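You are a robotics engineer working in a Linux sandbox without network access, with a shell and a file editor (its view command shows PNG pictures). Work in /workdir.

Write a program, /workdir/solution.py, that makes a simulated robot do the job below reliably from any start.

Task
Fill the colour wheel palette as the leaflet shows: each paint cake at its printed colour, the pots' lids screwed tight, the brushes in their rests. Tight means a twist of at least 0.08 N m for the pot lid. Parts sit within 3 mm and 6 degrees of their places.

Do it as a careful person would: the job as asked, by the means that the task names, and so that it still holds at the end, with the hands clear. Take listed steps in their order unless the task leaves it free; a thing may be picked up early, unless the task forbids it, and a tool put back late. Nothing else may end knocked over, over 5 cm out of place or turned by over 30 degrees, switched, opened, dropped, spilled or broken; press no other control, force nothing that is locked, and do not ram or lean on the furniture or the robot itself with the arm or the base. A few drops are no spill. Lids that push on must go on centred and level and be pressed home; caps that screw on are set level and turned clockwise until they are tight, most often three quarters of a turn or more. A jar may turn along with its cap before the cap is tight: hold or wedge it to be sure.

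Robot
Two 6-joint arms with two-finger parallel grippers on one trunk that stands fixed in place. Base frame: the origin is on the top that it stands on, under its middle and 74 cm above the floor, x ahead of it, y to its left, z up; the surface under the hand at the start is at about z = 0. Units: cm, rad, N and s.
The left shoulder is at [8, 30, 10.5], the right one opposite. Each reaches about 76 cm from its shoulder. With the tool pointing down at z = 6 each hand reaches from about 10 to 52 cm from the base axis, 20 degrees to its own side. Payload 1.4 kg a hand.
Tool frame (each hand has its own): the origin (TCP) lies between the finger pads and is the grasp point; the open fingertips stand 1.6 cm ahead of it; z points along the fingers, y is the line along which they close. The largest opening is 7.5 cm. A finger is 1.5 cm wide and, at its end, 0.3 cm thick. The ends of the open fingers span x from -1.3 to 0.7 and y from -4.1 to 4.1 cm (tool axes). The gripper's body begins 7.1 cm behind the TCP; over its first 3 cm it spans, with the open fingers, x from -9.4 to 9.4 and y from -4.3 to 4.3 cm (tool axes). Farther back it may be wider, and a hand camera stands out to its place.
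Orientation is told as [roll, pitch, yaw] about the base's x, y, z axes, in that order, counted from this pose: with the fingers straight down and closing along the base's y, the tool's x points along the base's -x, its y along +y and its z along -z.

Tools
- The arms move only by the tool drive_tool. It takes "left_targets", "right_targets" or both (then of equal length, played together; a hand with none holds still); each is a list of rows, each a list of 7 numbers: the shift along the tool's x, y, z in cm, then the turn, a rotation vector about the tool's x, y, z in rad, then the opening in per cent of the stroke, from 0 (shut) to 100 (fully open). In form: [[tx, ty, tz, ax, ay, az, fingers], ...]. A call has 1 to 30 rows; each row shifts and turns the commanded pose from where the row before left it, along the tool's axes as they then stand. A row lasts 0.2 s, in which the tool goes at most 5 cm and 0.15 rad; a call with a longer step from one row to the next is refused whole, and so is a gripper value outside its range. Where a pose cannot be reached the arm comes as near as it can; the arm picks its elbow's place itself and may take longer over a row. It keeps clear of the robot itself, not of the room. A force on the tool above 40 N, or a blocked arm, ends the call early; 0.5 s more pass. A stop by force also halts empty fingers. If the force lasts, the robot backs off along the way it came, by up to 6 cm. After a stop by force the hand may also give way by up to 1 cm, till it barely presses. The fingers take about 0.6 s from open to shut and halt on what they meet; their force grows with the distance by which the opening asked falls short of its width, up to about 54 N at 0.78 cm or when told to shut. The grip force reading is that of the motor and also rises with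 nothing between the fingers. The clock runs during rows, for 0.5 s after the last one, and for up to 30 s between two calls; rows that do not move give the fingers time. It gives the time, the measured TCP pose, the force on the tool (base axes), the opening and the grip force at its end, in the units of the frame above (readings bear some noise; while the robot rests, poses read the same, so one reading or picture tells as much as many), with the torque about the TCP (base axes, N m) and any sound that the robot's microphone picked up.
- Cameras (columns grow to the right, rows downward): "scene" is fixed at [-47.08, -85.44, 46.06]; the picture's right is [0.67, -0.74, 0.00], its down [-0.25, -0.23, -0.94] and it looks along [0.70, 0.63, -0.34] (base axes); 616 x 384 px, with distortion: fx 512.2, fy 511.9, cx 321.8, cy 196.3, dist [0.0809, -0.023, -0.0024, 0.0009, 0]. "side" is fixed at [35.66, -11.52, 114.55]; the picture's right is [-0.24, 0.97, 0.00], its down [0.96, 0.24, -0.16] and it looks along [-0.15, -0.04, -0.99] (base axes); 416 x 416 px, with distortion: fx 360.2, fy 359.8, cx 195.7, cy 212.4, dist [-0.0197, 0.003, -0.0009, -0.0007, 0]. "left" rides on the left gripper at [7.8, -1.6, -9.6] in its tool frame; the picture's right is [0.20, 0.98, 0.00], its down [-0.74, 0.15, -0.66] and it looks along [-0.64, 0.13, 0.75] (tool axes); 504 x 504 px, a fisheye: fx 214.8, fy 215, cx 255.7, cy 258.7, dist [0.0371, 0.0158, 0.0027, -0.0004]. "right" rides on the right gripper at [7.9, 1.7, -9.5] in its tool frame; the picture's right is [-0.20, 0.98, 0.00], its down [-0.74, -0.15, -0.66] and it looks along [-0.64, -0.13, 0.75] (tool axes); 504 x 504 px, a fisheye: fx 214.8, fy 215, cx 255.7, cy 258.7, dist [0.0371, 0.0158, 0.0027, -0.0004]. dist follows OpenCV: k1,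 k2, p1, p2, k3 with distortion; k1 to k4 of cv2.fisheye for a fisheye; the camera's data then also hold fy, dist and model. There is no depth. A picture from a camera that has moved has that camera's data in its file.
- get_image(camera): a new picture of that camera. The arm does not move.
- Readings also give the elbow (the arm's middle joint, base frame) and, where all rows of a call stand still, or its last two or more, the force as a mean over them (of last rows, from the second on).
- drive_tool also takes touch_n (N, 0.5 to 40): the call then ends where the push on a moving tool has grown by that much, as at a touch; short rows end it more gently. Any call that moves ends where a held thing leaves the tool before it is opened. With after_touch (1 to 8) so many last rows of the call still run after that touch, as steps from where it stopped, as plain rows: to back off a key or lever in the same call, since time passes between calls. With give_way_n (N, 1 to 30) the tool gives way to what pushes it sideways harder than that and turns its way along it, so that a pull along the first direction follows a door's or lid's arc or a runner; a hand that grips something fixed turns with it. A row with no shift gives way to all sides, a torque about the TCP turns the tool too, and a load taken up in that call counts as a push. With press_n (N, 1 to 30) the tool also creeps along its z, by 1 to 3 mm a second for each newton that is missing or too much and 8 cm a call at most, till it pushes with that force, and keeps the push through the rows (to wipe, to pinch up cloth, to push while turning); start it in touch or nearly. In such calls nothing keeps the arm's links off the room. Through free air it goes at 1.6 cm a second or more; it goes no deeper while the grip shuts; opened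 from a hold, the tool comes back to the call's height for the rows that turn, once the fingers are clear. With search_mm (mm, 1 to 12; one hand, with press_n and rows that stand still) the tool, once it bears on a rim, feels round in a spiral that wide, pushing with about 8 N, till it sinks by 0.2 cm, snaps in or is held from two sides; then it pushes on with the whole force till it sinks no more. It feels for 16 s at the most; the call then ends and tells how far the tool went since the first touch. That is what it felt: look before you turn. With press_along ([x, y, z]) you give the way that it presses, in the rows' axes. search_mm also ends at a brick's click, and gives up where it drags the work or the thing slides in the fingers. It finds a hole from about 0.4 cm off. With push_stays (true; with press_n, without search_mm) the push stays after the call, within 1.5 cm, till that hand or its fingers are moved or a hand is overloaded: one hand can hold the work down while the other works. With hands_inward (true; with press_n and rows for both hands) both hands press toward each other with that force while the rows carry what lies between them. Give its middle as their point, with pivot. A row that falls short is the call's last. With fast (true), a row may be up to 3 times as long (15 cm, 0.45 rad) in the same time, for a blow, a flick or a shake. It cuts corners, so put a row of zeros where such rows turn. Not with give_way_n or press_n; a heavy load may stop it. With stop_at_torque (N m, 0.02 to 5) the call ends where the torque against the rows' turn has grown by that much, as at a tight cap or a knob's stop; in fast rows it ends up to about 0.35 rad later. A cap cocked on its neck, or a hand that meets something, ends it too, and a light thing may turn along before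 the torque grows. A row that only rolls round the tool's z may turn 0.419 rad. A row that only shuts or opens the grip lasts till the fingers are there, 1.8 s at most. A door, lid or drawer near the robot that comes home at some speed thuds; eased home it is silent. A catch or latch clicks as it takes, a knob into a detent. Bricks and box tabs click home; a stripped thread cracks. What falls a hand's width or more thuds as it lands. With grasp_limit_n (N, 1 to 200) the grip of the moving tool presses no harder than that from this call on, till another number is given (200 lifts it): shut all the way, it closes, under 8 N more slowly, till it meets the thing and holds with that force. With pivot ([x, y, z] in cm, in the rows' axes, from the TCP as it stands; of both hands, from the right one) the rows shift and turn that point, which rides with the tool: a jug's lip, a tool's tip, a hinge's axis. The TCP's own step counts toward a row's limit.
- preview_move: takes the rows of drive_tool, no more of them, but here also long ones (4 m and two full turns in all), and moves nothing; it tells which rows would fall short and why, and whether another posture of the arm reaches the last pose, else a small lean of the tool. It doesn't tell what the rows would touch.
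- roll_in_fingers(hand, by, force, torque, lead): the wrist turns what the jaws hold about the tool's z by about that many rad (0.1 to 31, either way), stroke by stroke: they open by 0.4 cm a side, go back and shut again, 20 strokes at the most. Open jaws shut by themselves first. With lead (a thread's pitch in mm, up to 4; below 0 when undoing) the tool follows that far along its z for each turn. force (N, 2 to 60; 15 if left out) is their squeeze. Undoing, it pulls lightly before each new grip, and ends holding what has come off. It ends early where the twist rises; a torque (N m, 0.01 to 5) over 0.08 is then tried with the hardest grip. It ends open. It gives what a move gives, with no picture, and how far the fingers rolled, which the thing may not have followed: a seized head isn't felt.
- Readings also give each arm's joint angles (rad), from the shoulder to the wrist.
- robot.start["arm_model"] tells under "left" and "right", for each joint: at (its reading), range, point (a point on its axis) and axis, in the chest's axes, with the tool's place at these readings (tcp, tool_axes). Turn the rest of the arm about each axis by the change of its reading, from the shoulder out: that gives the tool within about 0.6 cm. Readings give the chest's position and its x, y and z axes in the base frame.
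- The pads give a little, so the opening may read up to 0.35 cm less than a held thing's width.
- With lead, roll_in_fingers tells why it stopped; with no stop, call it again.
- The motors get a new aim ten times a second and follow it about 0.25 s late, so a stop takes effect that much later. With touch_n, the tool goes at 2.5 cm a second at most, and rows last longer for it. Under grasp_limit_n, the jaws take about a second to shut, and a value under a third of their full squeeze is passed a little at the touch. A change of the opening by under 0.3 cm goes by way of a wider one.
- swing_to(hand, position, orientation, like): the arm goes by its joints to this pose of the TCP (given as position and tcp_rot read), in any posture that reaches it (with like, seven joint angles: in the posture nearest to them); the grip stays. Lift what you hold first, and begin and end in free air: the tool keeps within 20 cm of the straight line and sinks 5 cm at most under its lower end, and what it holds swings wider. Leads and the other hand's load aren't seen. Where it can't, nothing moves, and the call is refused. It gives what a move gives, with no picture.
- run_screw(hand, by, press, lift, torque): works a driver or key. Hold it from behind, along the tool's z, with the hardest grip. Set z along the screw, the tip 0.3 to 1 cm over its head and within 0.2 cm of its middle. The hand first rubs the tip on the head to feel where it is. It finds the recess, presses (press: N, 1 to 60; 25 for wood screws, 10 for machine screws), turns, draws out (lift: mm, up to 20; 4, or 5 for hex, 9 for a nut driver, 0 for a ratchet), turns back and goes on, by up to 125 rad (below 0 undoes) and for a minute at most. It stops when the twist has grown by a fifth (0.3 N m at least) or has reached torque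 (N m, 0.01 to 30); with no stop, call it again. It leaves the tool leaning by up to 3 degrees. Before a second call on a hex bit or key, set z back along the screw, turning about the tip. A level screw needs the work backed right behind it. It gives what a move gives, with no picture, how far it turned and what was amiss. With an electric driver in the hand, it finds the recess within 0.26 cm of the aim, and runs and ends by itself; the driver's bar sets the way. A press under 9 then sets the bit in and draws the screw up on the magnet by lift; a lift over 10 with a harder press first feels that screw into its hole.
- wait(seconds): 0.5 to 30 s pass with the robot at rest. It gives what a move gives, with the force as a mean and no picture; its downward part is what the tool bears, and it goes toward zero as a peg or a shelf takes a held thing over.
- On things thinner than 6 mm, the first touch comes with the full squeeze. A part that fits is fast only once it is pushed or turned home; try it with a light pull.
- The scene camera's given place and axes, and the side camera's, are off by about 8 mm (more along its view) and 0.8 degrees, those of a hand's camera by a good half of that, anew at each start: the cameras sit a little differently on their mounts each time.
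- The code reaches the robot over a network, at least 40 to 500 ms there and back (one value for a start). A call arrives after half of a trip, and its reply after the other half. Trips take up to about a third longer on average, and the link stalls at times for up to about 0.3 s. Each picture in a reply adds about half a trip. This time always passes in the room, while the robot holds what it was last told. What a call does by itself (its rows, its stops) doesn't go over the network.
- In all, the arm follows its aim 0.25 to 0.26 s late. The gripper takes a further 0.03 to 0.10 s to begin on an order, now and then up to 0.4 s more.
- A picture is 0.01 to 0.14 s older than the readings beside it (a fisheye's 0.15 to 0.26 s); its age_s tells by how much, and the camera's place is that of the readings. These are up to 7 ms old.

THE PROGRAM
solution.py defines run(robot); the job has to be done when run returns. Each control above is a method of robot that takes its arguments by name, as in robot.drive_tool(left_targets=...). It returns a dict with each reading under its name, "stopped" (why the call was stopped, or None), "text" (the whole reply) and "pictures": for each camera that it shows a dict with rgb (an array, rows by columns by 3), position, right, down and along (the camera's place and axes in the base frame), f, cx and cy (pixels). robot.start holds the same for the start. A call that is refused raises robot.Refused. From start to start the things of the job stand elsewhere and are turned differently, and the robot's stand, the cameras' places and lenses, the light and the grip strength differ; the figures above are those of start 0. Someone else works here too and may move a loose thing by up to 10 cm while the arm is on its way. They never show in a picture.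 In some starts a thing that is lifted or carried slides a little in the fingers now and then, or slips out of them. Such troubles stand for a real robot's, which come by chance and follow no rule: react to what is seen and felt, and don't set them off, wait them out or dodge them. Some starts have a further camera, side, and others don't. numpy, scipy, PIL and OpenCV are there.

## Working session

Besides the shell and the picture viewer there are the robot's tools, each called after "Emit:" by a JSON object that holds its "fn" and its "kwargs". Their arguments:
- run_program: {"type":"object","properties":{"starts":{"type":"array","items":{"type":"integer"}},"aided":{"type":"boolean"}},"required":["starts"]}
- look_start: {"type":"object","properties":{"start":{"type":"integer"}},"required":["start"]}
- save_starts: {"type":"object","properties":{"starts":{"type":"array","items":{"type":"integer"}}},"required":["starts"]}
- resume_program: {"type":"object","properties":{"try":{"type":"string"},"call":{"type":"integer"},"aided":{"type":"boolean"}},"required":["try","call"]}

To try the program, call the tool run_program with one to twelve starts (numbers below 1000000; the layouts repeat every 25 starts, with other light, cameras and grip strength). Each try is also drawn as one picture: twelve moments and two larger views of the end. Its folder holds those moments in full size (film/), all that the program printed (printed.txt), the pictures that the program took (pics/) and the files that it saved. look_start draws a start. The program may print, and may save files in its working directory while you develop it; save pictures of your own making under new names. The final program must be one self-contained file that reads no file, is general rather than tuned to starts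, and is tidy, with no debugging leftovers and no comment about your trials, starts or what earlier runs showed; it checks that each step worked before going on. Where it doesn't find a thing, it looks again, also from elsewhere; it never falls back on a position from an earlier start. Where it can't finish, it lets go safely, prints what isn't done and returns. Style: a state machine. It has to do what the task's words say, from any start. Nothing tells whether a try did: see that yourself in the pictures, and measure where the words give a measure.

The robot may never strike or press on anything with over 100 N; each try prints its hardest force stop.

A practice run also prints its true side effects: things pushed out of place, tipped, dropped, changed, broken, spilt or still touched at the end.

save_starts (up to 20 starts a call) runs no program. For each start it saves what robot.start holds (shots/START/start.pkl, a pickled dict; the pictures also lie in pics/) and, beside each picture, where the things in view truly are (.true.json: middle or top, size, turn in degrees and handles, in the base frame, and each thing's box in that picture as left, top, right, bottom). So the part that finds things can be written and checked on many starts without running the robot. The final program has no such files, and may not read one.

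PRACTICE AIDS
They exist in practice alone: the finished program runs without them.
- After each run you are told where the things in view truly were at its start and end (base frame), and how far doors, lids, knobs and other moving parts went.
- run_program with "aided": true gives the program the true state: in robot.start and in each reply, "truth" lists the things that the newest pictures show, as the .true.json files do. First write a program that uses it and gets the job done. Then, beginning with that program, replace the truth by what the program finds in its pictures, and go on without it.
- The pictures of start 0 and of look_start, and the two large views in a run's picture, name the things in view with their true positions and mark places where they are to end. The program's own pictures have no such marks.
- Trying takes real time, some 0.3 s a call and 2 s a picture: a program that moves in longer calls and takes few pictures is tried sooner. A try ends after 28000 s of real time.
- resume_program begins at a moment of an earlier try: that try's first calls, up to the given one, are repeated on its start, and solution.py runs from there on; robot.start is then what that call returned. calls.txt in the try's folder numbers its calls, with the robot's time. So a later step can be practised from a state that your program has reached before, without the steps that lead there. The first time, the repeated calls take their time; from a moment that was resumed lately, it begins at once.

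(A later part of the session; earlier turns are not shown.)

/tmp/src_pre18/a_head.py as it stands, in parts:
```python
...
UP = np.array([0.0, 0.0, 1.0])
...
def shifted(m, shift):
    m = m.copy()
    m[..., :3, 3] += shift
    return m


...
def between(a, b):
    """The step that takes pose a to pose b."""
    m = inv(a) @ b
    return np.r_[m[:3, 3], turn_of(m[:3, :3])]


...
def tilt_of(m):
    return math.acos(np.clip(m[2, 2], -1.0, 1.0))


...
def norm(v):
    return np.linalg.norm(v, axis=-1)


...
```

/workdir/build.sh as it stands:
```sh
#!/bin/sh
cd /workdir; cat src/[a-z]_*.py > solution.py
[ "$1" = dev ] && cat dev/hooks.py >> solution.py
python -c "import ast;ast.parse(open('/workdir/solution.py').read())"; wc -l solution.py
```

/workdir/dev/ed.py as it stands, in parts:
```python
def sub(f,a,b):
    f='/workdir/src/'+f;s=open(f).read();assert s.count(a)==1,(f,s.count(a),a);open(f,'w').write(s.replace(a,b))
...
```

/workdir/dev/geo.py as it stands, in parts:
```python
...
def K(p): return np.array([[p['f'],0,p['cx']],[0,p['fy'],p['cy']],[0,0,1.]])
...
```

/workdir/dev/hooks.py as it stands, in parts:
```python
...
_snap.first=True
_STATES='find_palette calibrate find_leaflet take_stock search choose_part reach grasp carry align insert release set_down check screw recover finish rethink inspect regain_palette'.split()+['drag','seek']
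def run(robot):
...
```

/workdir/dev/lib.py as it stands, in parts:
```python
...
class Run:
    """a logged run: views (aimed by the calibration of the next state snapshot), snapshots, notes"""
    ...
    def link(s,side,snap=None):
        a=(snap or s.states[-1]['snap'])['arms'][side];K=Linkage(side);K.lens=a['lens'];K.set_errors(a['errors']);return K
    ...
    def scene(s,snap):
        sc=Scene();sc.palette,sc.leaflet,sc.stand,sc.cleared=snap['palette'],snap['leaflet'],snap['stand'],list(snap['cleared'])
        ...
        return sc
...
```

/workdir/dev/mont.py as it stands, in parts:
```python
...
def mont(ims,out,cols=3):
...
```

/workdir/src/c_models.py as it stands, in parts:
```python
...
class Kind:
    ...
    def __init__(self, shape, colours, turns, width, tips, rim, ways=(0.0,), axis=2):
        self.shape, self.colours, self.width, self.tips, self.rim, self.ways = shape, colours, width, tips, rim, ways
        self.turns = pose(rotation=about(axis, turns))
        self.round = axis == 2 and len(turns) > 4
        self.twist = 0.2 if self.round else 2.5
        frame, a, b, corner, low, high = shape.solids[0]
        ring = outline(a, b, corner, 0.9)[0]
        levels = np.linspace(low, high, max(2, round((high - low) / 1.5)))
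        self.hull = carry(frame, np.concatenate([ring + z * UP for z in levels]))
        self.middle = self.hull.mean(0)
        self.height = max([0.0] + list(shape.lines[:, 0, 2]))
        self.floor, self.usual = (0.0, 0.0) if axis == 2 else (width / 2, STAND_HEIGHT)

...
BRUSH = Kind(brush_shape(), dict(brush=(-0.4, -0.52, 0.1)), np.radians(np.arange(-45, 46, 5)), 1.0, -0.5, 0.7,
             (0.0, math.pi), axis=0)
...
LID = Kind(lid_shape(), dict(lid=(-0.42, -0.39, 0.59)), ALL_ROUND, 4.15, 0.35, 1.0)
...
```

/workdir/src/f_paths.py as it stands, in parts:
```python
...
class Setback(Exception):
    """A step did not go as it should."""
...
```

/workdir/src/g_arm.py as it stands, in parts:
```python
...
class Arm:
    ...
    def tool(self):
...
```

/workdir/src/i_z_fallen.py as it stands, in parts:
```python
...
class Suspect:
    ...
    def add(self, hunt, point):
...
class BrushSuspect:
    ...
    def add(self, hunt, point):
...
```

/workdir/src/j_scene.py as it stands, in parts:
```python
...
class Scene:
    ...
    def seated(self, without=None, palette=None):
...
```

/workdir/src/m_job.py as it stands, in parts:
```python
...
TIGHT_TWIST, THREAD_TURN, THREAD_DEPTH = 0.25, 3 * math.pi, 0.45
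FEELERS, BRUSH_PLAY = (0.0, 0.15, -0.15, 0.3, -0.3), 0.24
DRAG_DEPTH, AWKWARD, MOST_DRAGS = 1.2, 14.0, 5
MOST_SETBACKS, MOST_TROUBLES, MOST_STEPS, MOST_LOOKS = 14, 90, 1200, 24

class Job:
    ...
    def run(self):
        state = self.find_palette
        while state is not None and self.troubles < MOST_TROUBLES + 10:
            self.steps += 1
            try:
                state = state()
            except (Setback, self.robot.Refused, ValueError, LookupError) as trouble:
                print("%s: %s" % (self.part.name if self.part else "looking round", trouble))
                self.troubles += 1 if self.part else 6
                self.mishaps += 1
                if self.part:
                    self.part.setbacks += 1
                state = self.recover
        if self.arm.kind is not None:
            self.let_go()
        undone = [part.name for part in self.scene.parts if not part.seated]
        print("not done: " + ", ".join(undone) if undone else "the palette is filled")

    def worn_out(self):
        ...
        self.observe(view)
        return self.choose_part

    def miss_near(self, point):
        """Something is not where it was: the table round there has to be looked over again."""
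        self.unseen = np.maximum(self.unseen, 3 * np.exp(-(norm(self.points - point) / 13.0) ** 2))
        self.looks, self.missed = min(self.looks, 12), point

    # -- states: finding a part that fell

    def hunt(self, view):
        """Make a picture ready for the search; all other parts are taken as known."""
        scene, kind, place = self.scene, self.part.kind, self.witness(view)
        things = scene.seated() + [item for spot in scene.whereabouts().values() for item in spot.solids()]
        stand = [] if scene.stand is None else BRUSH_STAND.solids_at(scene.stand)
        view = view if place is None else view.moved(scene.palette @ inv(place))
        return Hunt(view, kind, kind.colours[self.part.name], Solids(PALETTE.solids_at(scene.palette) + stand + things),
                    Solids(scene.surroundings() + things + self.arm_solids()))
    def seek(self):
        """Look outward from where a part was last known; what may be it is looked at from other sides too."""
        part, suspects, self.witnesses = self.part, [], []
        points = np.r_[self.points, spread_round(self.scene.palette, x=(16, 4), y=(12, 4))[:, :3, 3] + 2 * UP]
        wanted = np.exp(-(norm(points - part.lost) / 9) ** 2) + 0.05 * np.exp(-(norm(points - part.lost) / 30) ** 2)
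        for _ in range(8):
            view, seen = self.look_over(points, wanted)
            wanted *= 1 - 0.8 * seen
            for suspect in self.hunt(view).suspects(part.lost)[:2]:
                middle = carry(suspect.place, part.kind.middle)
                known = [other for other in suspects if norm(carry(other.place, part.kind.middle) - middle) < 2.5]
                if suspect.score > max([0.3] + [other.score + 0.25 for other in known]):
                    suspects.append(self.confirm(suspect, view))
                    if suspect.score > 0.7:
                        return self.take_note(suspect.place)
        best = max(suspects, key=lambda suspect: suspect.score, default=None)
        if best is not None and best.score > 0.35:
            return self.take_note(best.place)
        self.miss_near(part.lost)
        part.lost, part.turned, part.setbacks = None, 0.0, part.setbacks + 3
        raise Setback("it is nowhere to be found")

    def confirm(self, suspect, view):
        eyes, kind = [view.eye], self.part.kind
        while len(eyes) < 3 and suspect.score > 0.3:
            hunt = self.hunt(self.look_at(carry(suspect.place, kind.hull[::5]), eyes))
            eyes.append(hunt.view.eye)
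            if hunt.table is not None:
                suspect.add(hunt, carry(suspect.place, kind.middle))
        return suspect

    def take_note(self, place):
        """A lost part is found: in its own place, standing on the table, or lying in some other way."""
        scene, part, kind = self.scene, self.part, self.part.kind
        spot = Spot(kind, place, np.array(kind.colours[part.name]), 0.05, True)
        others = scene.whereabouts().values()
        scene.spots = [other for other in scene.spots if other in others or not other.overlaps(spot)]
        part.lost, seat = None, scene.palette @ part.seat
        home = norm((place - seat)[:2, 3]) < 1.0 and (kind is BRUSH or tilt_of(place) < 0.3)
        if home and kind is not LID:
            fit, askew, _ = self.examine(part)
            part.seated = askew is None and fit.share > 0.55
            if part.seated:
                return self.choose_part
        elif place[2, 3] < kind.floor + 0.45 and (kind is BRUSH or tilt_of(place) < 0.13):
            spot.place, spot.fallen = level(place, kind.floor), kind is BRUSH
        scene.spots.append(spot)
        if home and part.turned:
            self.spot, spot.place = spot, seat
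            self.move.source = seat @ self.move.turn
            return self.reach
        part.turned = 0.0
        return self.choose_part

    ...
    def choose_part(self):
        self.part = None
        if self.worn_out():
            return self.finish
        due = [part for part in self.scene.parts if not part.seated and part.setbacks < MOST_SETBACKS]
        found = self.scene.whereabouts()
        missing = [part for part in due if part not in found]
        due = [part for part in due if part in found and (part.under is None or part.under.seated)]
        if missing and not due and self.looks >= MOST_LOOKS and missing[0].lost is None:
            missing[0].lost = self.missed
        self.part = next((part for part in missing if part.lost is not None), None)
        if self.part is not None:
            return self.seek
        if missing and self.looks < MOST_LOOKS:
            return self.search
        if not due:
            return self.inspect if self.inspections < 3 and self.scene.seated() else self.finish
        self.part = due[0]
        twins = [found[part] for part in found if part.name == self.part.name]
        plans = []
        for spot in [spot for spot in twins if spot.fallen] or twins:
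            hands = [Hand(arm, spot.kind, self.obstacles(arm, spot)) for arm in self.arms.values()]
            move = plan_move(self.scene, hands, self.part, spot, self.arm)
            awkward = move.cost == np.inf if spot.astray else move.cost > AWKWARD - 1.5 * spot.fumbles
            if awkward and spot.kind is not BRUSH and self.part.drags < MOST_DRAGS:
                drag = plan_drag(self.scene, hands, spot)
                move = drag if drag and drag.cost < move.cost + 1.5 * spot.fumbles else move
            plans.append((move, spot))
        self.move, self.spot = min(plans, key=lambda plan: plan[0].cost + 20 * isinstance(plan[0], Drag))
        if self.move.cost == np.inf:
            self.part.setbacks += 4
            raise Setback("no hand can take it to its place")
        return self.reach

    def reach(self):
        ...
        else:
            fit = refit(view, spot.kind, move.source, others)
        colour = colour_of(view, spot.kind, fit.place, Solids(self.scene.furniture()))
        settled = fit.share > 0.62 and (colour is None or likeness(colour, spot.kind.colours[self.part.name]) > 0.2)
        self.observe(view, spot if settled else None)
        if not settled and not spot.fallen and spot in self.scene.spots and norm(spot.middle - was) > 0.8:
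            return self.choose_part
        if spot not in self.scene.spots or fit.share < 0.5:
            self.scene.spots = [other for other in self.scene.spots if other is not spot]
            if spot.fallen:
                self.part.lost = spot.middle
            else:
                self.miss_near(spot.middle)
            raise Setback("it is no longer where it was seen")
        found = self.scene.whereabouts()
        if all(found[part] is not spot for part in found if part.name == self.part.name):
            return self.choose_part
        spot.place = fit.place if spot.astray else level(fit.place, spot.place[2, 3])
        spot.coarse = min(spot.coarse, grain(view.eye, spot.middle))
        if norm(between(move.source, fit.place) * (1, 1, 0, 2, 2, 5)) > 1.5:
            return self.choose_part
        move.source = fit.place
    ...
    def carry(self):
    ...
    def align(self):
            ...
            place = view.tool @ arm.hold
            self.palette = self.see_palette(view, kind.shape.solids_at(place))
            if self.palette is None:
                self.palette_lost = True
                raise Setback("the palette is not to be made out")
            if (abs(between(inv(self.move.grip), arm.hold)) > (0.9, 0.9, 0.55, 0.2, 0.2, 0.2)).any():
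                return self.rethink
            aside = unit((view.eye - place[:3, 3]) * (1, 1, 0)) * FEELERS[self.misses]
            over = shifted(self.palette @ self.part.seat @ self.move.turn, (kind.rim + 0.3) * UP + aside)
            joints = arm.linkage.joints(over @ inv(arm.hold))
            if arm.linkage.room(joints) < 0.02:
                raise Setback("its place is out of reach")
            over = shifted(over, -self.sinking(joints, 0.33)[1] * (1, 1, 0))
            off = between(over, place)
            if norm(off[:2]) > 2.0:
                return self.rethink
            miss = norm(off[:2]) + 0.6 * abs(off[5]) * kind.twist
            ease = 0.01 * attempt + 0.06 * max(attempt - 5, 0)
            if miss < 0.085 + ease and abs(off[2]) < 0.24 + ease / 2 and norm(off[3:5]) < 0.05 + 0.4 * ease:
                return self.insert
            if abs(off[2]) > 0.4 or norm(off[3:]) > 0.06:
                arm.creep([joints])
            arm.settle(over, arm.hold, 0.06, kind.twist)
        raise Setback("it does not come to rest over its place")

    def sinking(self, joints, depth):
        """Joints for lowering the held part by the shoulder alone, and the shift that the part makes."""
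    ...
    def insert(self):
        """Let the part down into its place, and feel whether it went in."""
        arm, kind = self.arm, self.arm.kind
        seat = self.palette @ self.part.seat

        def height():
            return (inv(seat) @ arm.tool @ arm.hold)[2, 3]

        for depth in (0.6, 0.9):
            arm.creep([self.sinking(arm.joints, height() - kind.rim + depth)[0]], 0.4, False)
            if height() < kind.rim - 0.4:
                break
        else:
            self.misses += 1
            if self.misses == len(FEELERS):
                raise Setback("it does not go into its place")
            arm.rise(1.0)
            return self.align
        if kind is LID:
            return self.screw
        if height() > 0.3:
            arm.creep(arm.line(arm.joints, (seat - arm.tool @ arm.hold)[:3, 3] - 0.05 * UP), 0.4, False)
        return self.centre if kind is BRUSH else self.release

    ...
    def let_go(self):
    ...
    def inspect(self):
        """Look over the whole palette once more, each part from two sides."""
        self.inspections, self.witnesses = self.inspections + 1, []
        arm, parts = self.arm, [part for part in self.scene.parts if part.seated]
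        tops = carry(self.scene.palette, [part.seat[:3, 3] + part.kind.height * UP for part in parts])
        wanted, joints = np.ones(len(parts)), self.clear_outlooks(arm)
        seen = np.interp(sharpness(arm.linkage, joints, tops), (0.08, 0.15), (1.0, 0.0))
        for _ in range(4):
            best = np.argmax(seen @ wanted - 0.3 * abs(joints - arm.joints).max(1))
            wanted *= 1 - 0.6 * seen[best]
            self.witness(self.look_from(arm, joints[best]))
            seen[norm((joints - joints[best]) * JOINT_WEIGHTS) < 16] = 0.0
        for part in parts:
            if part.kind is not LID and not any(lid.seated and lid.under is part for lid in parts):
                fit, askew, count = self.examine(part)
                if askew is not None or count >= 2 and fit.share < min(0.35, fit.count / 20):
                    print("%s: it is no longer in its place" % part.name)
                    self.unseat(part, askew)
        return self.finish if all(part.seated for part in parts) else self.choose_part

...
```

```bash
cd /workdir/dev; cat > t72.py <<'E'
from lib import *
import os
for d in sorted(glob.glob('/workdir/runs/01[3-9]_start*')):
    try: R=Run(os.path.basename(d))
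    except Exception as e: continue
    for a,b in zip(R.states,R.states[1:]):
        sn=a['snap']
        if a['name']!='insert' or sn['parts'][sn['part']]['name']!='lid': continue
        side=sn['arm'];K=R.link(side,sn);seat=sn['local']@sn['parts'][sn['part']]['seat'];hold=sn['arms'][side]['hold']
        hs=[between(seat,K.tool(sn['arms'][side]['joints'])@hold)[:3]]
        fz=[]
        for nt in R.notes:
            if a['n']<nt['n']<=b['n']:
                hs.append(between(seat,K.tool(nt['q'])@hold)[:3]);fz.append(R.calls[nt['n']][2][side+'_wrist_force'][2])
        print(d[-12:],a['n'],side[0],b['name'],' '.join('%.2f'%h[2] for h in hs),'xy',hs[0][:2].round(2),hs[1][:2].round(2),fz)
E
python t72.py
```

```text
015_start101 112 r screw 0.88 -0.02 xy [0.09 0.07] [ 0.12 -0.08] [1.6]
015_start101 356 r screw 0.76 -0.07 xy [-0.01 -0.07] [-0.02 -0.2 ] [0.4]
015_start109 112 r recover 0.79 0.22 0.22 1.16 xy [0.04 0.03] [ 0.02 -0.05] [3.0, 4.3, -2.0]
015_start109 122 r screw 0.67 -0.13 xy [-0.03  0.08] [-0.02 -0.03] [1.1]
015_start109 347 r screw 0.69 -0.04 xy [0.04 0.11] [ 0.07 -0.08] [1.5]
015_start119 184 r screw 0.87 -0.11 xy [-0.02  0.06] [ 0.09 -0.06] [1.3]
015_start119 402 r recover 0.91 0.77 0.77 1.72 xy [0.04 0.03] [0.07 0.07] [5.6, 6.4, -2.6]
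015_start119 412 r recover 0.99 0.83 0.82 1.70 xy [0.06 0.02] [-0.01  0.03] [4.8, 7.4, -1.6]
015_start119 423 r recover 0.92 0.86 0.86 1.49 xy [0.07 0.07] [0.06 0.09] [5.8, 6.7, -2.9]
015_start119 458 r recover 0.95 0.87 0.81 1.56 xy [-0.05  0.09] [-0.05  0.12] [8.5, 8.3, -2.1]
015_start119 488 r recover 0.96 0.78 0.74 1.28 xy [ 0.12 -0.01] [0.26 0.05] [7.7, 9.1, -2.3]
015_start119 499 r recover 0.90 0.73 0.72 1.26 xy [-0.    0.11] [0.18 0.15] [7.7, 8.7, -2.0]
015_start119 559 r recover 0.83 0.79 0.75 1.07 xy [0.09 0.04] [0.08 0.02] [7.6, 9.3, -1.2]
015_start119 596 r recover 0.91 0.81 0.83 1.62 xy [0.1  0.01] [0.18 0.  ] [8.5, 9.6, -1.3]
016_start100 877 r screw 1.12 0.48 xy [0.07 0.  ] [0.07 0.04] [0.7]
016_start100 946 r screw 1.23 0.37 xy [ 0.06 -0.  ] [ 0.08 -0.02] [2.1]
016_start101 902 r screw 1.31 0.31 xy [-0.04  0.04] [-0.09  0.06] [2.3]
016_start101 962 r screw 1.21 0.50 xy [0.06 0.04] [ 0.13 -0.02] [0.5]
016_start102 822 r screw 1.13 0.53 xy [0.03 0.05] [0.04 0.05] [1.5]
016_start102 879 r screw 1.34 0.34 xy [ 0.08 -0.  ] [-0.05 -0.08] [1.6]
016_start103 832 r screw 1.27 0.32 xy [0.   0.06] [0.08 0.05] [0.8]
016_start103 898 r screw 1.26 0.44 xy [0.08 0.07] [ 0.07 -0.03] [1.2]
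016_start104 903 r screw 1.27 0.34 xy [-0.02  0.03] [-0.01 -0.08] [2.8]
016_start104 958 r screw 1.28 0.38 xy [0.02 0.1 ] [ 0.07 -0.07] [1.9]
016_start107 873 r screw 1.13 0.32 xy [-0.08  0.05] [-0.02  0.06] [1.7]
016_start107 922 r screw 1.32 0.43 xy [-0.08  0.06] [0.04 0.09] [1.9]
016_start108 996 r screw 1.15 0.31 xy [-0.08  0.1 ] [0.04 0.03] [1.7]
016_start108 1045 r screw 1.23 0.40 xy [-0.08  0.08] [-0.01  0.02] [1.4]
016_start111 1104 r screw 1.16 0.21 xy [0.06 0.02] [0.11 0.  ] [-1.3]
016_start119 835 r screw 1.38 0.45 xy [0.04 0.01] [0.08 0.03] [2.8]
016_start119 886 r screw 1.35 0.39 xy [0.03 0.07] [ 0.07 -0.07] [0.7]
016_start120 1807 r screw 1.20 0.37 xy [ 0.1  -0.02] [-0.06  0.06] [0.7]
016_start120 1861 r screw 1.45 0.36 xy [-0.02 -0.06] [-0.16  0.08] [1.1]
017_start112 432 r align 1.19 0.62 0.63 1.58 xy [-0.05  0.05] [ 0.09 -0.05] [2.7, 2.8, -2.3]
017_start112 436 r screw 1.52 0.61 0.59 xy [ 0.1  -0.06] [ 0.1  -0.05] [1.4, 2.7]
017_start112 487 r screw 1.39 0.59 xy [0.01 0.09] [ 0.09 -0.02] [3.5]
017_start114 496 r screw 1.28 0.53 xy [0.01 0.06] [ 0.   -0.06] [2.8]
017_start114 545 r screw 1.27 0.53 xy [-0.03  0.03] [ 0.03 -0.1 ] [4.4]
017_start116 557 r screw 1.27 0.59 xy [-0.05  0.01] [ 0.05 -0.1 ] [3.0]
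017_start117 525 r screw 1.24 0.52 xy [0.06 0.03] [0.06 0.06] [2.4]
017_start117 573 r screw 1.29 0.52 xy [0.07 0.09] [ 0.08 -0.09] [3.1]
017_start118 452 r screw 1.36 0.45 xy [-0.03  0.06] [0.05 0.  ] [1.5]
017_start118 508 r screw 1.28 0.45 xy [-0.03 -0.03] [ 0.02 -0.13] [0.6]
017_start121 449 r screw 1.23 0.47 xy [0.01 0.04] [ 0.07 -0.03] [1.9]
017_start121 504 r screw 1.21 0.57 xy [-0.06  0.09] [ 0.11 -0.03] [1.7]
017_start123 635 r screw 1.33 0.53 xy [-0.    0.05] [ 0.06 -0.05] [1.9]
017_start123 685 r screw 1.36 0.52 xy [0.01 0.06] [ 0.1  -0.08] [4.6]
017_start131 639 r screw 1.28 0.54 xy [0.   0.07] [0.1  0.08] [4.1]
018_start136 266 r screw 1.03 0.48 xy [-0.11 -0.17] [-0.11 -0.17] [2.1]
019_start150 513 r screw 1.14 0.52 xy [-0.01  0.04] [0.07 0.04] [4.6]
019_start151 545 r screw 1.19 0.50 xy [ 0.05 -0.04] [ 0.02 -0.16] [2.1]
019_start152 551 r screw 1.36 0.48 xy [-0.02 -0.02] [ 0.08 -0.04] [2.0]
019_start152 616 r screw 1.20 0.36 xy [-0.01  0.04] [-0.19  0.03] [0.2]
019_start155 622 r screw 1.37 0.47 xy [0.   0.03] [-0.04 -0.05] [1.0]
019_start156 498 r screw 1.24 0.54 xy [0.06 0.01] [ 0.15 -0.04] [1.2]
019_start156 559 r screw 1.31 0.53 xy [-0.01  0.1 ] [-0.08  0.01] [2.9]
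019_start161 580 r screw 1.29 0.49 xy [-0.03  0.07] [-0.07 -0.08] [-0.9]
019_start161 665 r screw 1.20 0.83 0.59 xy [-0.03  0.06] [-0.01  0.04] [1.2, 1.7]
019_start162 484 r screw 1.29 0.56 xy [0.04 0.06] [0.04 0.01] [1.0]
019_start162 545 r screw 1.28 0.49 xy [-0.07  0.02] [-0.   -0.13] [3.6]
019_start165 520 r screw 1.09 0.56 xy [-0.05  0.11] [ 0.05 -0.04] [2.2]
019_start165 577 r screw 1.31 0.38 xy [-0.02  0.03] [-0.11  0.06] [2.6]
019_start166 522 r screw 1.47 0.55 xy [0.03 0.1 ] [ 0.06 -0.04] [1.7]
019_start166 572 r screw 1.26 0.60 xy [-0.03  0.06] [ 0.04 -0.14] [3.2]
019_start168 583 r align 1.25 0.64 0.67 1.38 xy [0.06 0.05] [0.02 0.03] [-0.3, 0.3, -2.3]
019_start168 587 r align 1.40 0.82 0.74 1.37 xy [ 0.15 -0.1 ] [ 0.1  -0.06] [0.5, 0.8, -2.0]
019_start168 698 r screw 1.11 0.48 xy [0.   0.05] [-0.12 -0.02] [5.4]
019_start168 760 r screw 1.08 0.52 xy [0.01 0.04] [ 0.13 -0.19] [7.4]
```

```bash
cd /workdir; for r in runs/018* runs/019* runs/017*; do grep -E "suspect|found|seek" $r/trace.txt | sed "s|^|${r: -3} |" | cut -c1-150; done | awk '{print}' | head -120; sed -n 1,150p src/i_z_fallen.py
```

```text
150 137 273 seek teal right
150 147 298    suspect 1.04>1.07 tilt 0 [ 24.668 -41.594   1.113]
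150 147 298    found teal [ 24.668 -41.594   1.113] tilt 0  ('true', array([ 24.6, -41.5,   0.9]), 0)
150 180 362 seek blue right
150 190 386    suspect 1.02>1.05 tilt 1 [21.306  6.063  1.423]
150 190 386    found blue [21.306  6.063  1.423] tilt 1  ('true', array([20.6,  6.2,  0.9]), 0)
150 240 476 seek black right
150 250 505    suspect 0.86>0.90 tilt 0 [42.079  0.91   1.078]
150 250 505    found black [42.079  0.91   1.078] tilt 0  ('true', array([41.5,  1.2,  0.9]), 0)
150 295 598 seek dish left
150 305 645    suspect 0.89>1.03 tilt 0 [53.083  3.558  1.044]
150 305 645    found dish [53.083  3.558  1.044] tilt 0  ('true', array([52.4,  3.9,  1. ]), 0)
150 341 723 seek brush right
150 351 740    suspect 0.94>0.76 tilt 8 [ 38.338 -28.529   2.132]
150 351 740    found brush [ 38.338 -28.529   2.132] tilt 8  []
150 420 871 seek lid right
150 430 902    suspect 0.95>0.97 tilt 179 [ 35.823 -40.978   0.546]
150 430 902    found lid [ 35.823 -40.978   0.546] tilt 179  []
150 447 944 seek lid right
150 456 965    suspect 1.31>1.09 tilt 178 [20.418 -0.383  1.464]
150 456 965    found lid [20.418 -0.383  1.464] tilt 178  []
150 471 1005 seek lid left
150 480 1029    suspect 0.79>0.84 tilt 90 [19.06  -0.044  2.126]
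150 480 1029    found lid [19.06  -0.044  2.126] tilt 90  []
151 147 278 seek teal right
151 157 301    suspect 1.02>1.04 tilt 1 [ 34.131 -48.839   1.203]
151 157 301    found teal [ 34.131 -48.839   1.203] tilt 1  ('true', array([ 32.9, -48.8,   0.9]), 0)
151 193 368 seek purple right
151 203 396    suspect 0.90>0.93 tilt 24 [25.204 -1.121  1.713]
151 203 396    found purple [25.204 -1.121  1.713] tilt 24  ('true', array([24.5, -1.2,  1.6]), 26)
151 257 502 seek black right
151 269 533    suspect 0.98>1.03 tilt 0 [44.067 17.129  1.466]
151 269 533    found black [44.067 17.129  1.466] tilt 0  ('true', array([43.4, 16.8,  0.9]), 0)
151 281 558 seek black left
151 290 593    suspect 1.00>0.95 tilt 1 [48.776 23.053  1.236]
151 290 593    found black [48.776 23.053  1.236] tilt 1  ('true', array([48.2, 22.5,  0.9]), 0)
151 343 704 seek dish left
151 353 742    suspect 1.21>1.13 tilt 0 [57.904 14.137  1.091]
151 353 742    found dish [57.904 14.137  1.091] tilt 0  ('true', array([57.4, 13.5,  1. ]), 0)
151 399 829 seek brush right
151 418 866    suspect 0.87>0.88 tilt 2 [ 41.548 -29.964   2.797]
151 418 866    found brush [ 41.548 -29.964   2.797] tilt 2  []
151 514 1026 seek lid right
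151 524 1053    suspect 0.99>1.00 tilt 1 [ 41.215 -40.358   0.822]
151 524 1053    found lid [ 41.215 -40.358   0.822] tilt 1  []
155 124 208 seek purple left
155 134 234    suspect 1.08>1.04 tilt 0 [27.628 12.48   1.109]
155 134 234    found purple [27.628 12.48   1.109] tilt 0  ('true', array([27.9, 12.7,  0.9]), 0)
155 179 303 seek black left
155 189 338    suspect 0.91>0.97 tilt 0 [45.672 25.424  0.667]
155 189 338    found black [45.672 25.424  0.667] tilt 0  ('true', array([46.1, 25.5,  0.9]), 0)
155 232 404 seek white left
155 242 430    suspect 0.62>0.64 tilt 13 [43.361  6.614  1.825]
155 245 437    suspect 0.33>0.29 tilt 39 [36.549  0.269  3.104]
155 260 505    suspect 0.33>0.05 tilt 89 [ 38.727 -11.185   2.72 ]
155 272 555    suspect 0.38>0.26 tilt 36 [47.497 16.083  4.147]
155 278 582    suspect 0.37>0.11 tilt 17 [24.636  2.803  2.569]
155 278 582    found white [43.361  6.614  1.825] tilt 13  ('true', array([43.7,  6.7,  1.5]), 24)
155 290 607 seek white left
155 299 632    suspect 0.70>0.66 tilt 24 [44.966  7.166  1.792]
155 305 646    suspect 0.44>0.32 tilt 16 [36.166  1.133  2.909]
155 314 669    suspect 0.62>0.32 tilt 1 [37.591  0.358  3.069]
155 335 762    suspect 0.47>0.34 tilt 0 [48.071 16.132  2.489]
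155 338 768    found white [44.966  7.166  1.792] tilt 24  ('true', array([45.4,  6.9,  1.5]), 22)
155 384 837 seek sponge right
155 394 863    suspect 1.46>1.08 tilt 0 [ 27.868 -33.783   5.723]
155 394 863    found sponge [ 27.868 -33.783   5.723] tilt 0  []
155 398 875 seek sponge right
155 407 895    suspect 1.65>1.46 tilt 1 [ 24.374 -30.435   1.045]
155 407 895    found sponge [ 24.374 -30.435   1.045] tilt 1  []
155 441 949 seek pot right
155 451 982    suspect 0.92>1.14 tilt 22 [ 40.306 -30.324   2.699]
155 451 982    found pot [ 40.306 -30.324   2.699] tilt 22  ('true', array([ 40.5, -30. ,   3.1]), 23)
155 496 1052 seek lid right
155 506 1074    suspect 1.05>0.95 tilt 179 [ 44.918 -23.254   6.47 ]
155 506 1074    found lid [ 44.918 -23.254   6.47 ] tilt 179  []
155 525 1121 seek lid left
155 534 1141    suspect 0.69>0.65 tilt 89 [11.003 13.644  2.443]
155 537 1145    suspect 0.38>0.27 tilt 159 [16.034  1.864  2.747]
155 549 1175    suspect 0.33>0.38 tilt 90 [10.78  13.978  2.747]
155 558 1212    suspect 0.66>0.19 tilt 132 [46.19  17.018  1.699]
155 572 1281    suspect 0.49>0.31 tilt 162 [27.83   3.899  3.581]
155 581 1314    suspect 0.60>0.50 tilt 159 [49.33  16.304  3.598]
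155 587 1333    suspect 0.40>0.38 tilt 176 [45.651  3.073  2.854]
155 587 1333    found lid [11.003 13.644  2.443] tilt 89  []
155 643 1445 seek lid right
155 652 1468    suspect 0.52>0.45 tilt 179 [ 44.639 -22.053   5.749]
155 655 1475    suspect 0.44>0.07 tilt 90 [ 32.841 -34.041   2.05 ]
155 664 1505    suspect 0.53>0.42 tilt 177 [ 46.05  -15.381   2.124]
155 667 1512    suspect 0.37>0.27 tilt 88 [ 37.4   -24.282   3.202]
155 676 1538    suspect 0.77>0.69 tilt 178 [ 32.942 -11.336   2.173]
155 685 1565    suspect 0.57>0.33 tilt 163 [ 29.269 -34.362   5.638]
155 694 1604    suspect 0.49>0.19 tilt 88 [22.139 16.039  2.191]
155 697 1609    suspect 0.35>0.22 tilt 90 [  7.924 -22.572   1.795]
155 703 1628    suspect 0.64>0.26 tilt 19 [ 29.624 -33.664   1.408]
155 706 1634    suspect 0.33>0.24 tilt 87 [ 35.239 -23.444   4.152]
155 712 1655    suspect 0.35>0.01 tilt 90 [ 58.985 -70.594   2.022]
155 715 1665    suspect 0.31>0.19 tilt 90 [ 46.03  -44.192   2.287]
155 715 1665    found lid [ 32.942 -11.336   2.173] tilt 178  []
155 755 1752 seek lid left
155 766 1779    suspect 0.58>0.56 tilt 177 [ 32.211 -11.199   1.368]
155 772 1799    suspect 0.30>0.22 tilt 112 [ 38.291 -24.066   4.73 ]
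155 778 1817    suspect 0.51>0.15 tilt 89 [25.889 16.088  1.657]
155 781 1822    suspect 0.39>0.24 tilt 91 [  6.764 -21.376   2.336]
155 787 1837    suspect 0.34>0.22 tilt 89 [ 35.026 -23.373   3.04 ]
155 796 1866    suspect 0.61>0.24 tilt 179 [ 37.189 -14.073   0.867]
155 805 1888    suspect 0.49>0.21 tilt 90 [22.213 17.274  1.9  ]
155 814 1914    suspect 0.63>0.46 tilt 177 [ 41.656 -11.239   2.079]
155 820 1925    suspect 0.57>0.48 tilt 179 [44.794 -6.773  1.923]
155 823 1932    found lid [ 32.211 -11.199   1.368] tilt 177  []
159 149 264 seek purple right
159 159 291    suspect 0.89>0.73 tilt 92 [25.709 -8.958  3.091]
159 159 291    found purple [25.709 -8.958  3.091] tilt 92  ('true', array([26.8, -8.1,  3. ]), 91)
159 210 372 seek brown right
159 220 398    suspect 0.58>0.48 tilt 0 [ 23.421 -23.595   3.411]
159 229 430    suspect 0.75>0.72 tilt 162 [ 32.35  -10.026   2.689]
159 229 430    found brown [ 32.35  -10.026   2.689] tilt 162  ('true', array([33.6, -9.1,  2.6]), 162)
159 244 459 seek brown right
159 253 479    suspect 0.45>0.57 tilt 90 [19.294  4.474  1.805]
159 265 516    suspect 0.92>0.75 tilt 90 [19.352  4.608  2.114]


# ------------------------------------------------------------------ finding a part that fell

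PAN_COLOUR = (0.4, -0.13, 0.2)


def likeness(colours, own):
    """How well colours pass for a part's own, in light or shade."""
    own = np.asarray(own)
    depth = np.clip(colours[..., 1:] @ own[1:] / (own[1:] @ own[1:]), 0.7, 1.3)
    hue = norm(colours[..., 1:] - depth[..., None] * own[1:]) / (0.09 + 0.14 * norm(own[1:]))
    shade = np.maximum(abs(colours[..., 0] - own[0] + 0.2) - 0.5, 0) / 0.25
    return np.exp(-0.5 * (hue ** 2 + shade ** 2))


def skin_of(kind):
    """Points all over a part, with their normals and whether they belong to a cake's pan."""
    _, a, b, corner, low, high = kind.shape.solids[0]
    ring, normals = outline(a, b, corner, 0.7)
    rows = [(point * size + z * UP, way * UP, kind is CAKE and way < 0)
            for z, way in ((low, -1), (high, 1)) for size in (0.35, 0.75) for point in ring[::2]]
    rows += [(point + share * high * UP, normal, False) for point, normal in zip(ring, normals) for share in (0.48, 0.8)]
    return [np.array(column) for column in zip(*rows)]


def attitudes(kind, leaning):
    """The ways in which a part can lie on the table, or also lean on something, with how unlikely each is."""
    if kind.round:
        tilts = (0, 90, 180) + (20, 42, 66, 115, 140, 160) * leaning
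        return [(about(2, yaw) @ about(1, math.radians(tilt)), tilt % 90 > 0) for tilt in tilts
                for yaw in np.radians(np.arange(0, 360, 15 if tilt == 90 else 30) if tilt % 180 else [0])]
    rests = [(np.eye(3), 180), (about(0, math.pi / 2), 180), (about(1, math.pi / 2), 180)]
    if kind is POT:
        rests = [(np.eye(3), 90), (about(1, math.pi), 90), (about(1, math.pi / 2), 360)]
    leans = [np.eye(3)] + [about(axis, angle) for axis in (0, 1) for angle in (-0.4, 0.4)] * leaning
    return [(about(2, yaw) @ lean @ rest, k > 0) for rest, period in rests for k, lean in enumerate(leans)
            for yaw in np.radians(np.arange(0, period, 30 if k else 15))]


class Hunt:
    """The search of one picture for a part that may lie in any way, on the table or on the palette."""

    def __init__(self, view, kind, colour, ground, blockers):
        self.view, self.kind, self.colour, self.ground, self.blockers = view, kind, colour, ground, blockers
        self.above, self.skin = Overhead(view, 1.2, 0.2), skin_of(kind)
        self.body = np.concatenate([carry(frame, outline(a, b, corner, 0.5)[0] + z * UP)
                                    for frame, a, b, corner, *ends in kind.shape.solids for z in ends])
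        points = self.above.points[::8, ::8][self.above.shown[::8, ::8]] * (1, 1, 0)
        points = points[~ground.hide(view.eye, points, 0.5) & ~blockers.hide(view.eye, points, 0.5)]
        self.table = np.median(view.colours(view.pixels(points)), 0) if len(points) > 10 else None

    def suspects(self, near):
        """What the picture shows that may be the part, the likeliest first."""
        if self.table is None:
            return []
        if self.kind is BRUSH:
            found = [BrushSuspect(self, place) for height in (0.5, 2.2) for place in brush_guesses(self.view, height)
                     if self.blockers.gap(place[None, :3, 3])[0] > 0.0]
            return sorted(found, key=lambda suspect: -suspect.score)
        colours = against_table(self.above.rgb, self.table)
        field = likeness(colours, self.colour)
        if self.kind is CAKE:
            on_table = self.ground.gap(self.above.points, 1.0) > 0.5
            field = np.maximum(field, 0.6 * likeness(colours, PAN_COLOUR) * on_table)
        field, size = (field * self.above.shown).astype(np.float32), self.kind.width / Overhead.STEP
        score = cv2.GaussianBlur(field, (0, 0), 0.22 * size) - cv2.GaussianBlur(field, (0, 0), 0.75 * size)
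        peaks = self.above.peaks(score, 0.08, 2.0, 60)
        points = np.array([self.above.points[at] for at in peaks]).reshape(-1, 3)
        taken = self.blockers.hide(self.view.eye, points, -0.3) | (self.blockers.gap(points) < 0.3)
        promise = np.array([score[at] for at in peaks]) * np.exp(-norm(points - near) / 20) * np.where(taken, 0.3, 1.0)
        return sorted((Suspect(self, points[k]) for k in np.argsort(-promise)[:4]), key=lambda suspect: -suspect.score)

    def alike(self, places, points, weights, colour):
        """For like poses: how much some points of the part look like a colour."""
        sample = carry(places[len(places) // 2], points)
        weights = weights * self.view.shows(sample) * ~self.blockers.hide(self.view.eye, sample)
        colours = against_table(self.view.colours(self.view.pixels(carry(places, points))), self.table)
        return likeness(colours, colour) @ weights, weights.sum()

    def coat(self, places):
        """For like poses: how well the part's colour fills its outline and ends there."""
        points, normals, pan = self.skin
        eye = carry(inv(places[len(places) // 2]), self.view.eye)
        facing = np.maximum((unit(eye - points) * normals).sum(1) - 0.15, 0)
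        own, painted = self.alike(places, points, facing * ~pan, self.colour)
        pale, bare = self.alike(places, points[pan], facing[pan], PAN_COLOUR) if pan.any() else (0.0, 0.0)
        sight = unit(eye - self.kind.middle)
        across = np.linalg.svd(sight[None])[2][1:]
        outward = about(2, np.arange(20) * math.pi / 10)[:, :2, 0] @ across
        rim = self.body[(outward @ self.body.T).argmax(1)] + 0.45 * outward
        spill, around = self.alike(places, rim, np.ones(len(rim)), self.colour)
        return (own - 0.3 * (bare - pale)) / (painted + 1.5) - 1.2 * spill / (around + 2)

    def lay(self, point, rotations):
        """For each attitude: the part's likeliest pose near the line of sight through a point, and its score."""
        view, kind = self.view, self.kind
        sight = (view.eye - point) / (view.eye - point)[2]
        line = point + (np.arange(8.0, 0.0, -0.1) - point[2])[:, None] * sight
        floor = np.max((line[:, 2] - 1.15) * (self.ground.gap(line - 0.9 * UP) < 0), initial=0.0)
        reach = (0.55 * kind.width, 0.09 * kind.width)
        grid, places, scores = spread_round(np.eye(4), x=reach, y=reach)[:, :3, 3], [], []
        for rotation in rotations:
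            middle = rotation @ kind.middle
            height = floor + middle[2] - (self.body @ rotation[2]).min()
            tries = pose(point + (height - point[2]) * sight - middle + grid, rotation)
            step, shown, _ = edge_steps(view, kind.shape, tries, self.blockers)
            score = (step * shown).sum(1) / (shown.sum(1) + 10) + 0.6 * self.coat(tries)
            places.append(tries[score.argmax()])
            scores.append(score.max())
        return np.array(places), np.array(scores)

    def refine(self, place, leans):
        fit = fit_fallen(self.view, self.kind, place[None], self.blockers, 1, 0.15 if leans else 0.03)
        return fit.place, fit.evidence / (14 * self.kind.width) + 0.6 * self.coat(fit.place[None])[0]


class Suspect:
    """A patch that may be a fallen part, with what the pictures so far say of the way it lies."""

    def __init__(self, hunt, point):
        crowded = bool(hunt.ground.gap(point[None])[0] < hunt.kind.width / 2 + 1.2)
        self.rotations, self.leans = map(np.array, zip(*attitudes(hunt.kind, crowded)))
        self.sights = []
        self.add(hunt, point)

    def add(self, hunt, point):
        self.sights.append((hunt, *hunt.lay(point, self.rotations)))
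        rough = np.mean([scores for _, _, scores in self.sights], 0) - 0.04 * self.leans
        found = []
        for k in np.argsort(-rough)[:8]:
            places, scores = zip(*[seen.refine(laid[k], self.leans[k]) for seen, laid, _ in self.sights])
            found.append((np.mean(scores) - 0.06 * self.leans[k], places[-1]))
        self.score, self.place = max(found, key=lambda item: item[0])


class BrushSuspect:
    """A green bar that may be a fallen brush; pictures from several sides tell how high it lies."""

    def __init__(self, hunt, place):
        fit = fit_brush(hunt.view, place, hunt.blockers, True)
        self.views, self.place, self.score = [hunt.view], fit.place, fit.share

    def add(self, hunt, point):
        self.views.append(hunt.view)
        sight = unit(self.views[0].eye - point)
        starts = spread_round(self.place, y=(0.3, 0.15), pitch=(0.15, 0.05), yaw=(0.15, 0.025))
        starts = np.concatenate([shifted(starts, way * sight) for way in np.arange(-2.1, 2.2, 0.3)])
        fit = fit_fallen(self.views, BRUSH, starts, hunt.blockers)
        self.place, self.score = fit.place, fit.share
```

```bash
cd /workdir/dev; cat > e1.py <<'E'
from ed import *
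f='/workdir/src/m_job.py'
sub(f,'''            over = shifted(self.palette @ self.part.seat @ self.move.turn, (kind.rim + 0.3) * UP + aside)
''','''            gap = 0.45 if kind is LID else 0.3
            over = shifted(self.palette @ self.part.seat @ self.move.turn, (kind.rim + gap) * UP + aside)
''')
sub(f,"self.sinking(joints, 0.33)[1]","self.sinking(joints, gap + 0.03)[1]")
sub(f,"miss = norm(off[:2]) + 0.6 * abs(off[5]) * kind.twist","miss = norm(off[:2]) + (0.0 if kind.round else 1.5 * abs(off[5]))")
sub(f,"if height() < kind.rim - 0.4:","if height() < kind.rim - (0.22 if kind is LID else 0.4):")
sub(f,'''        self.let_go()
        return self.choose_part

    def examine''','''        self.let_go()
        return self.inspect if self.mishaps > 2 or self.misses == len(FEELERS) else self.choose_part

    def examine''')
sub(f,'''        due = [part for part in self.scene.parts if not part.seated and part.setbacks < MOST_SETBACKS]
''','''        due = [part for part in self.scene.parts if not part.seated and part.setbacks < MOST_SETBACKS]
        due.sort(key=lambda part: part.setbacks > MOST_SETBACKS / 2)
''')
sub(f,'''            return self.inspect if self.inspections < 3 and self.scene.seated() else self.finish
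''','''            self.inspections += 1
            return self.inspect if self.inspections < 4 else self.finish
''')
sub(f,'''        self.inspections, self.witnesses = self.inspections + 1, []
        arm, parts = self.arm, [part for part in self.scene.parts if part.seated]
''','''        arm, parts, self.witnesses = self.arm, [part for part in self.scene.parts if part.seated], []
        if not parts:
            return self.choose_part
''')
sub(f,'''            self.part.setbacks += 4
            raise Setback("no hand can take it to its place")
''','''            self.part.setbacks += 3
            self.forget_spot()
            raise Setback("no hand can take it to its place")
''')
sub(f,'''            self.scene.spots = [other for other in self.scene.spots if other is not spot]
            if spot.fallen:
                self.part.lost = spot.middle
            else:
                self.miss_near(spot.middle)
            raise''','''            self.forget_spot()
            raise''')
sub(f,'''    # -- states: finding a part that fell
''','''    def forget_spot(self):
        """Have the present part looked for anew."""
        self.scene.spots = [spot for spot in self.scene.spots if spot is not self.spot]
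        if self.spot.fallen:
            self.part.lost = self.spot.middle
        else:
            self.miss_near(self.spot.middle)

    # -- states: finding a part that fell
''')
sub(f,"if suspect.score > 0.7:","if suspect.score > 0.6:")
sub(f,'''                suspect.add(hunt, carry(suspect.place, kind.middle))
        return suspect
''','''                suspect.add(hunt, carry(suspect.place, kind.middle))
        if self.at_home(suspect.place) and kind is not LID:
            fit, askew, _ = self.examine(self.part)
            if askew is None and fit.merit < SURE_MERIT:
                suspect.score *= 0.6
        return suspect

    def at_home(self, place):
        off = (place - self.scene.palette @ self.part.seat)[:2, 3]
        return norm(off) < 1.0 and (self.part.kind is BRUSH or tilt_of(place) < 0.3)
''')
sub(f,'''        part.lost, seat = None, scene.palette @ part.seat
        home = norm((place - seat)[:2, 3]) < 1.0 and (kind is BRUSH or tilt_of(place) < 0.3)
''','''        part.lost, seat, home = None, scene.palette @ part.seat, self.at_home(place)
''')
sub(f,"part.seated = askew is None and fit.share > 0.55","part.seated = askew is None and fit.merit > SURE_MERIT")
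sub(f,"FEELERS, BRUSH_PLAY = (0.0, 0.15, -0.15, 0.3, -0.3), 0.24","FEELERS, BRUSH_PLAY, SURE_MERIT = (0.0, 0.15, -0.15, 0.3, -0.3), 0.24, 0.44")
sub(f,"= 14, 90, 1200, 24","= 14, 60, 1000, 24")
sub('/workdir/src/c_models.py',"self.twist = 0.2 if self.round else 2.5","self.twist = 0.5 if self.round else 2.5")
sub('/workdir/dev/hooks.py',"+['drag','seek']","+['drag','seek','centre']")
E
python e1.py; cd ..; ./build.sh; cd dev; (timeout 550 python mock.py 2 15 > /tmp/m1.txt 2>&1 &) ; timeout 550 python mock.py 11 20 2>&1 | tail -30; sleep 5; tail -30 /tmp/m1.txt
```

```text
2679 solution.py
20 cpu 130 sim 1145 calls 476 pics 172 the palette is filled | 
11 cpu 159 sim 1095 calls 470 pics 174 not done: lid | 
15 cpu 138 sim 1016 calls 433 pics 166 not done: sponge, brush, brush, lid, lid | Traceback (most recent call last):
  File "/workdir/dev/e1.py", line 3, in <module>
    sub(f,'''            over = shifted(self.palette @ self.part.seat @ self.move.turn, (kind.rim + 0.3) * UP + aside)
    ~~~^^^^^^^^^^^^^^^^^^^^^^^^^^^^^^^^^^^^^^^^^^^^^^^^^^^^^^^^^^^^^^^^^^^^^^^^^^^^^^^^^^^^^^^^^^^^^^^^^^^^^^^^^^^^^^^
    ''','''            gap = 0.45 if kind is LID else 0.3
    ^^^^^^^^^^^^^^^^^^^^^^^^^^^^^^^^^^^^^^^^^^^^^^^^^^^^^
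                over = shifted(self.palette @ self.part.seat @ self.move.turn, (kind.rim + gap) * UP + aside)
                ^^^^^^^^^^^^^^^^^^^^^^^^^^^^^^^^^^^^^^^^^^^^^^^^^^^^^^^^^^^^^^^^^^^^^^^^^^^^^^^^^^^^^^^^^^^^^
    ''')
    ^^^^
  File "/workdir/dev/ed.py", line 2, in sub
    f='/workdir/src/'+f;s=open(f).read();assert s.count(a)==1,(f,s.count(a),a);open(f,'w').write(s.replace(a,b))
                          ~~~~^^^
FileNotFoundError: [Errno 2] No such file or directory: '/workdir/src//workdir/src/m_job.py'
```

```bash
cd /workdir/dev; pkill -f mock.py; sed -i "s|f='/workdir/src/m_job.py'|f='m_job.py'|; s|'/workdir/src/c_models.py'|'c_models.py'|; s|sub('/workdir/dev/hooks.py'|sub('../dev/hooks.py'|" e1.py; python e1.py; cd ..; ./build.sh; cat dev/mock.py; cat /tmp/m1.txt
```

```text
2695 solution.py
import lib
from lib import *
import p1,copy,io,contextlib
from multiprocessing import Pool
class Mock:
    class Refused(Exception): pass
    def __init__(s):
        s.start=p1.R.start;s.K={k:Linkage(k) for k in SIDES};s.cmd={k:reading_pose(s.start,k) for k in SIDES};s.q={k:s.K[k].joints(s.cmd[k]) for k in SIDES};s.op={k:7.5 for k in SIDES};s.t=0;s.n=0;s.pics=0;s.rng=np.random.default_rng(0)
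    def drive_tool(s,**kw):
        side='left' if 'left_targets' in kw else 'right';rows=kw[side+'_targets'];assert 1<=len(rows)<=30
        for r in rows:
            assert norm(np.array(r[:3]))<=5 and norm(np.array(r[3:6]))<=.15 and np.isfinite(r).all(),r
            s.cmd[side]=nudged(s.cmd[side],np.array(r[:6]));a=s.K[side].joints(s.cmd[side]);assert s.K[side].room(a)>-.01,a
            d=Arm.FRICTION*.9+Arm.SCATTER*s.rng.normal(size=6)*.8+.002;s.q[side]=np.clip(s.q[side],a-d,a+d)
            s.op[side]=r[6]*.075 if r[6]>0 else getattr(s.job.move,"width",.1)-.1
        s.t+=.2*len(rows)+.75;s.n+=1
        T=s.K[side].tool(s.q[side]);e=Rotation.from_matrix(T[:3,:3]@TOOL_DOWN).as_euler('xyz')
        return {'stopped':None,'text':'',side+'_ft_torque':[0,0,s.tw(rows)],side+'_joint angles':np.insert(s.q[side]*np.where([1,0,0,0,1,1],SIDES[side],1)+(0,0,0,0,math.pi/2,0),2,0).tolist(),side+'_opening':s.op[side],side+'_position':T[:3,3],side+'_tcp_rot':e}
    def swing_to(s,hand,position,orientation,like):
        s.cmd[hand]=pose(position,Rotation.from_euler('xyz',orientation).as_matrix()@TOOL_DOWN);return s.drive_tool(**{hand+'_targets':s.job.arms[hand].still()})
    def preview_move(s,**kw): assert 1<=len(list(kw.values())[0])<=30;return {'text':'ok'}
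    def tw(s,rows):
        a=s.job.arm
        if a.kind is LID and a.fingers==0 and norm((a.tool@a.hold-s.job.scene.palette@s.job.part.seat)[:3,3])<.6: s.tot=getattr(s,'tot',0)+sum(r[5] for r in rows)
        elif a.kind is None: s.tot=0
        return .4 if getattr(s,'tot',0)>9.4 else 0
    def get_image(s,camera): s.pics+=1;return s.start
lib.refit=lambda v,k,p,*a,**kw:Fit(p,1,100)
lib.fit_shape=lambda v,s,p,*a,**kw:Fit(p,1,200)
lib.follow_palette=lambda v,p,*a,**kw:Fit(p,1,200)
lib.fit_seated=lambda v,k,p,*a:Fit(p,1,100)
Scene.observe=lambda *a:None
def one(i):
    j0=p1.mk(i);R=Mock();job=Job(R);R.job=job;job.scene=j0.scene;t=time.time();job.looks=99
    W=job.scene.whereabouts()
    for p in job.scene.parts: p.setbacks=99*(p not in W)
    job.find_palette=job.take_stock;o=io.StringIO()
    with contextlib.redirect_stdout(o if __name__=="__main__" else sys.stdout):
        try: job.run()
        except Exception: import traceback;print("".join(traceback.format_tb(sys.exc_info()[2])[:6]))
    print(i,'cpu',round(time.time()-t),'sim',round(R.t),'calls',R.n,'pics',R.pics,o.getvalue().replace('\n',' | '),flush=True)
if __name__=='__main__':
    Pool(2).map(one,[int(a) for a in sys.argv[1:]],1)
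15 cpu 138 sim 1016 calls 433 pics 166 not done: sponge, brush, brush, lid, lid | 
2 cpu 172 sim 1206 calls 508 pics 176 not done: brush | 
```

```bash
cd /workdir/dev; (timeout 400 python mock2.py 9 > /tmp/m2.txt 2>&1 &) ; timeout 400 python mock.py 20 2>&1 | tail -30; sleep 20; tail -30 /tmp/m2.txt | cut -c1-400; cd ..; ./build.sh dev
```

```text
20 cpu 72 sim 1193 calls 485 pics 171 the palette is filled | 
2777 solution.py
```

```bash
sleep 45; cat /tmp/m2.txt | cut -c1-600; pgrep -f mock2
```

```text
(no output)
```

```bash
cd /workdir/dev; cat mock2.py; timeout 300 python mock2.py 9 2>&1 | tail -20 | cut -c1-600
```

```text
# the hooks and the drops on the mock robot
from mock import *
import os
for f in('hooks.py','drops.py'): exec(compile(open('/workdir/dev/'+f).read(),f,'exec'),lib.__dict__)
class FS:
    def __init__(s,p): s.place,s.score=p,.9
    def add(s,*a): pass
def two(i):
    j0=p1.mk(i);R=Mock();R.start=dict(R.start,truth=geo.truth(i));lib._ONLY=[];lib._SEED=0;lib._DROP=[j0.scene.palette[:2,3]];rng=np.random.default_rng(i)
    class J(Job):
        def __init__(s,r):
            Job.__init__(s,r);R.job=s;s.scene=j0.scene;s.looks=99;s.find_palette=s.take_stock
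    class FH:
        table=1
        def __init__(s,view,kind,*a): s.view,s.kind=view,kind
        def suspects(s,near):
            k=s.kind;Rm=about(2,rng.uniform(0,6))@about(1,0 if k is BRUSH or R.job.part.setbacks>3 else rng.choice([0,0,.3,1.57,3.14]))
            on=Solids(PALETTE.solids_at(j0.scene.palette)).gap(near[None]*(1,1,0)+.5*UP)[0]<1
            return [FS(pose([*near[:2],1.9*on-(k.hull@Rm[2]).min()],Rm))]
    lib.Job=J;lib.Hunt=FH;lib.fit_fallen=lambda v,k,st,*a:Fit(st[len(st)//2],1,100,1);lib.fit_held=lambda v,k,h,w:(Fit(v.tool@h,1,100),False);lib.fit_seated=lambda v,k,p,*a:Fit(p,1,100,1)
    d0=R.drive_tool
    def dt(**kw):
        r=d0(**kw);s=R.job.arm.side
        if R.job.arm.kind is not None and R.job.arm.fingers>0 and R.job.arm.kind is not LID or sys._getframe(3).f_code.co_name=='drop': R.gone=True
        if R.job.arm.kind is None: R.gone=False
        if getattr(R,'gone',0) and R.job.arm.fingers==0: r[s+'_opening']=0.
        return r
    R.drive_tool=dt
    os.makedirs('/tmp/m%d'%i,exist_ok=True);os.chdir('/tmp/m%d'%i);lib.run(R)
if __name__=='__main__': Pool(2).map(two,[int(a) for a in sys.argv[1:]],1)
purple: test drop
brown: test drop
white: test drop
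dish: test drop
pot: test drop
lid: test drop
not done: pink, yellow, teal, blue, grey, black, sponge, brush, brush, pot, lid
real 54 cpu 80 calls 456 pics 79
```

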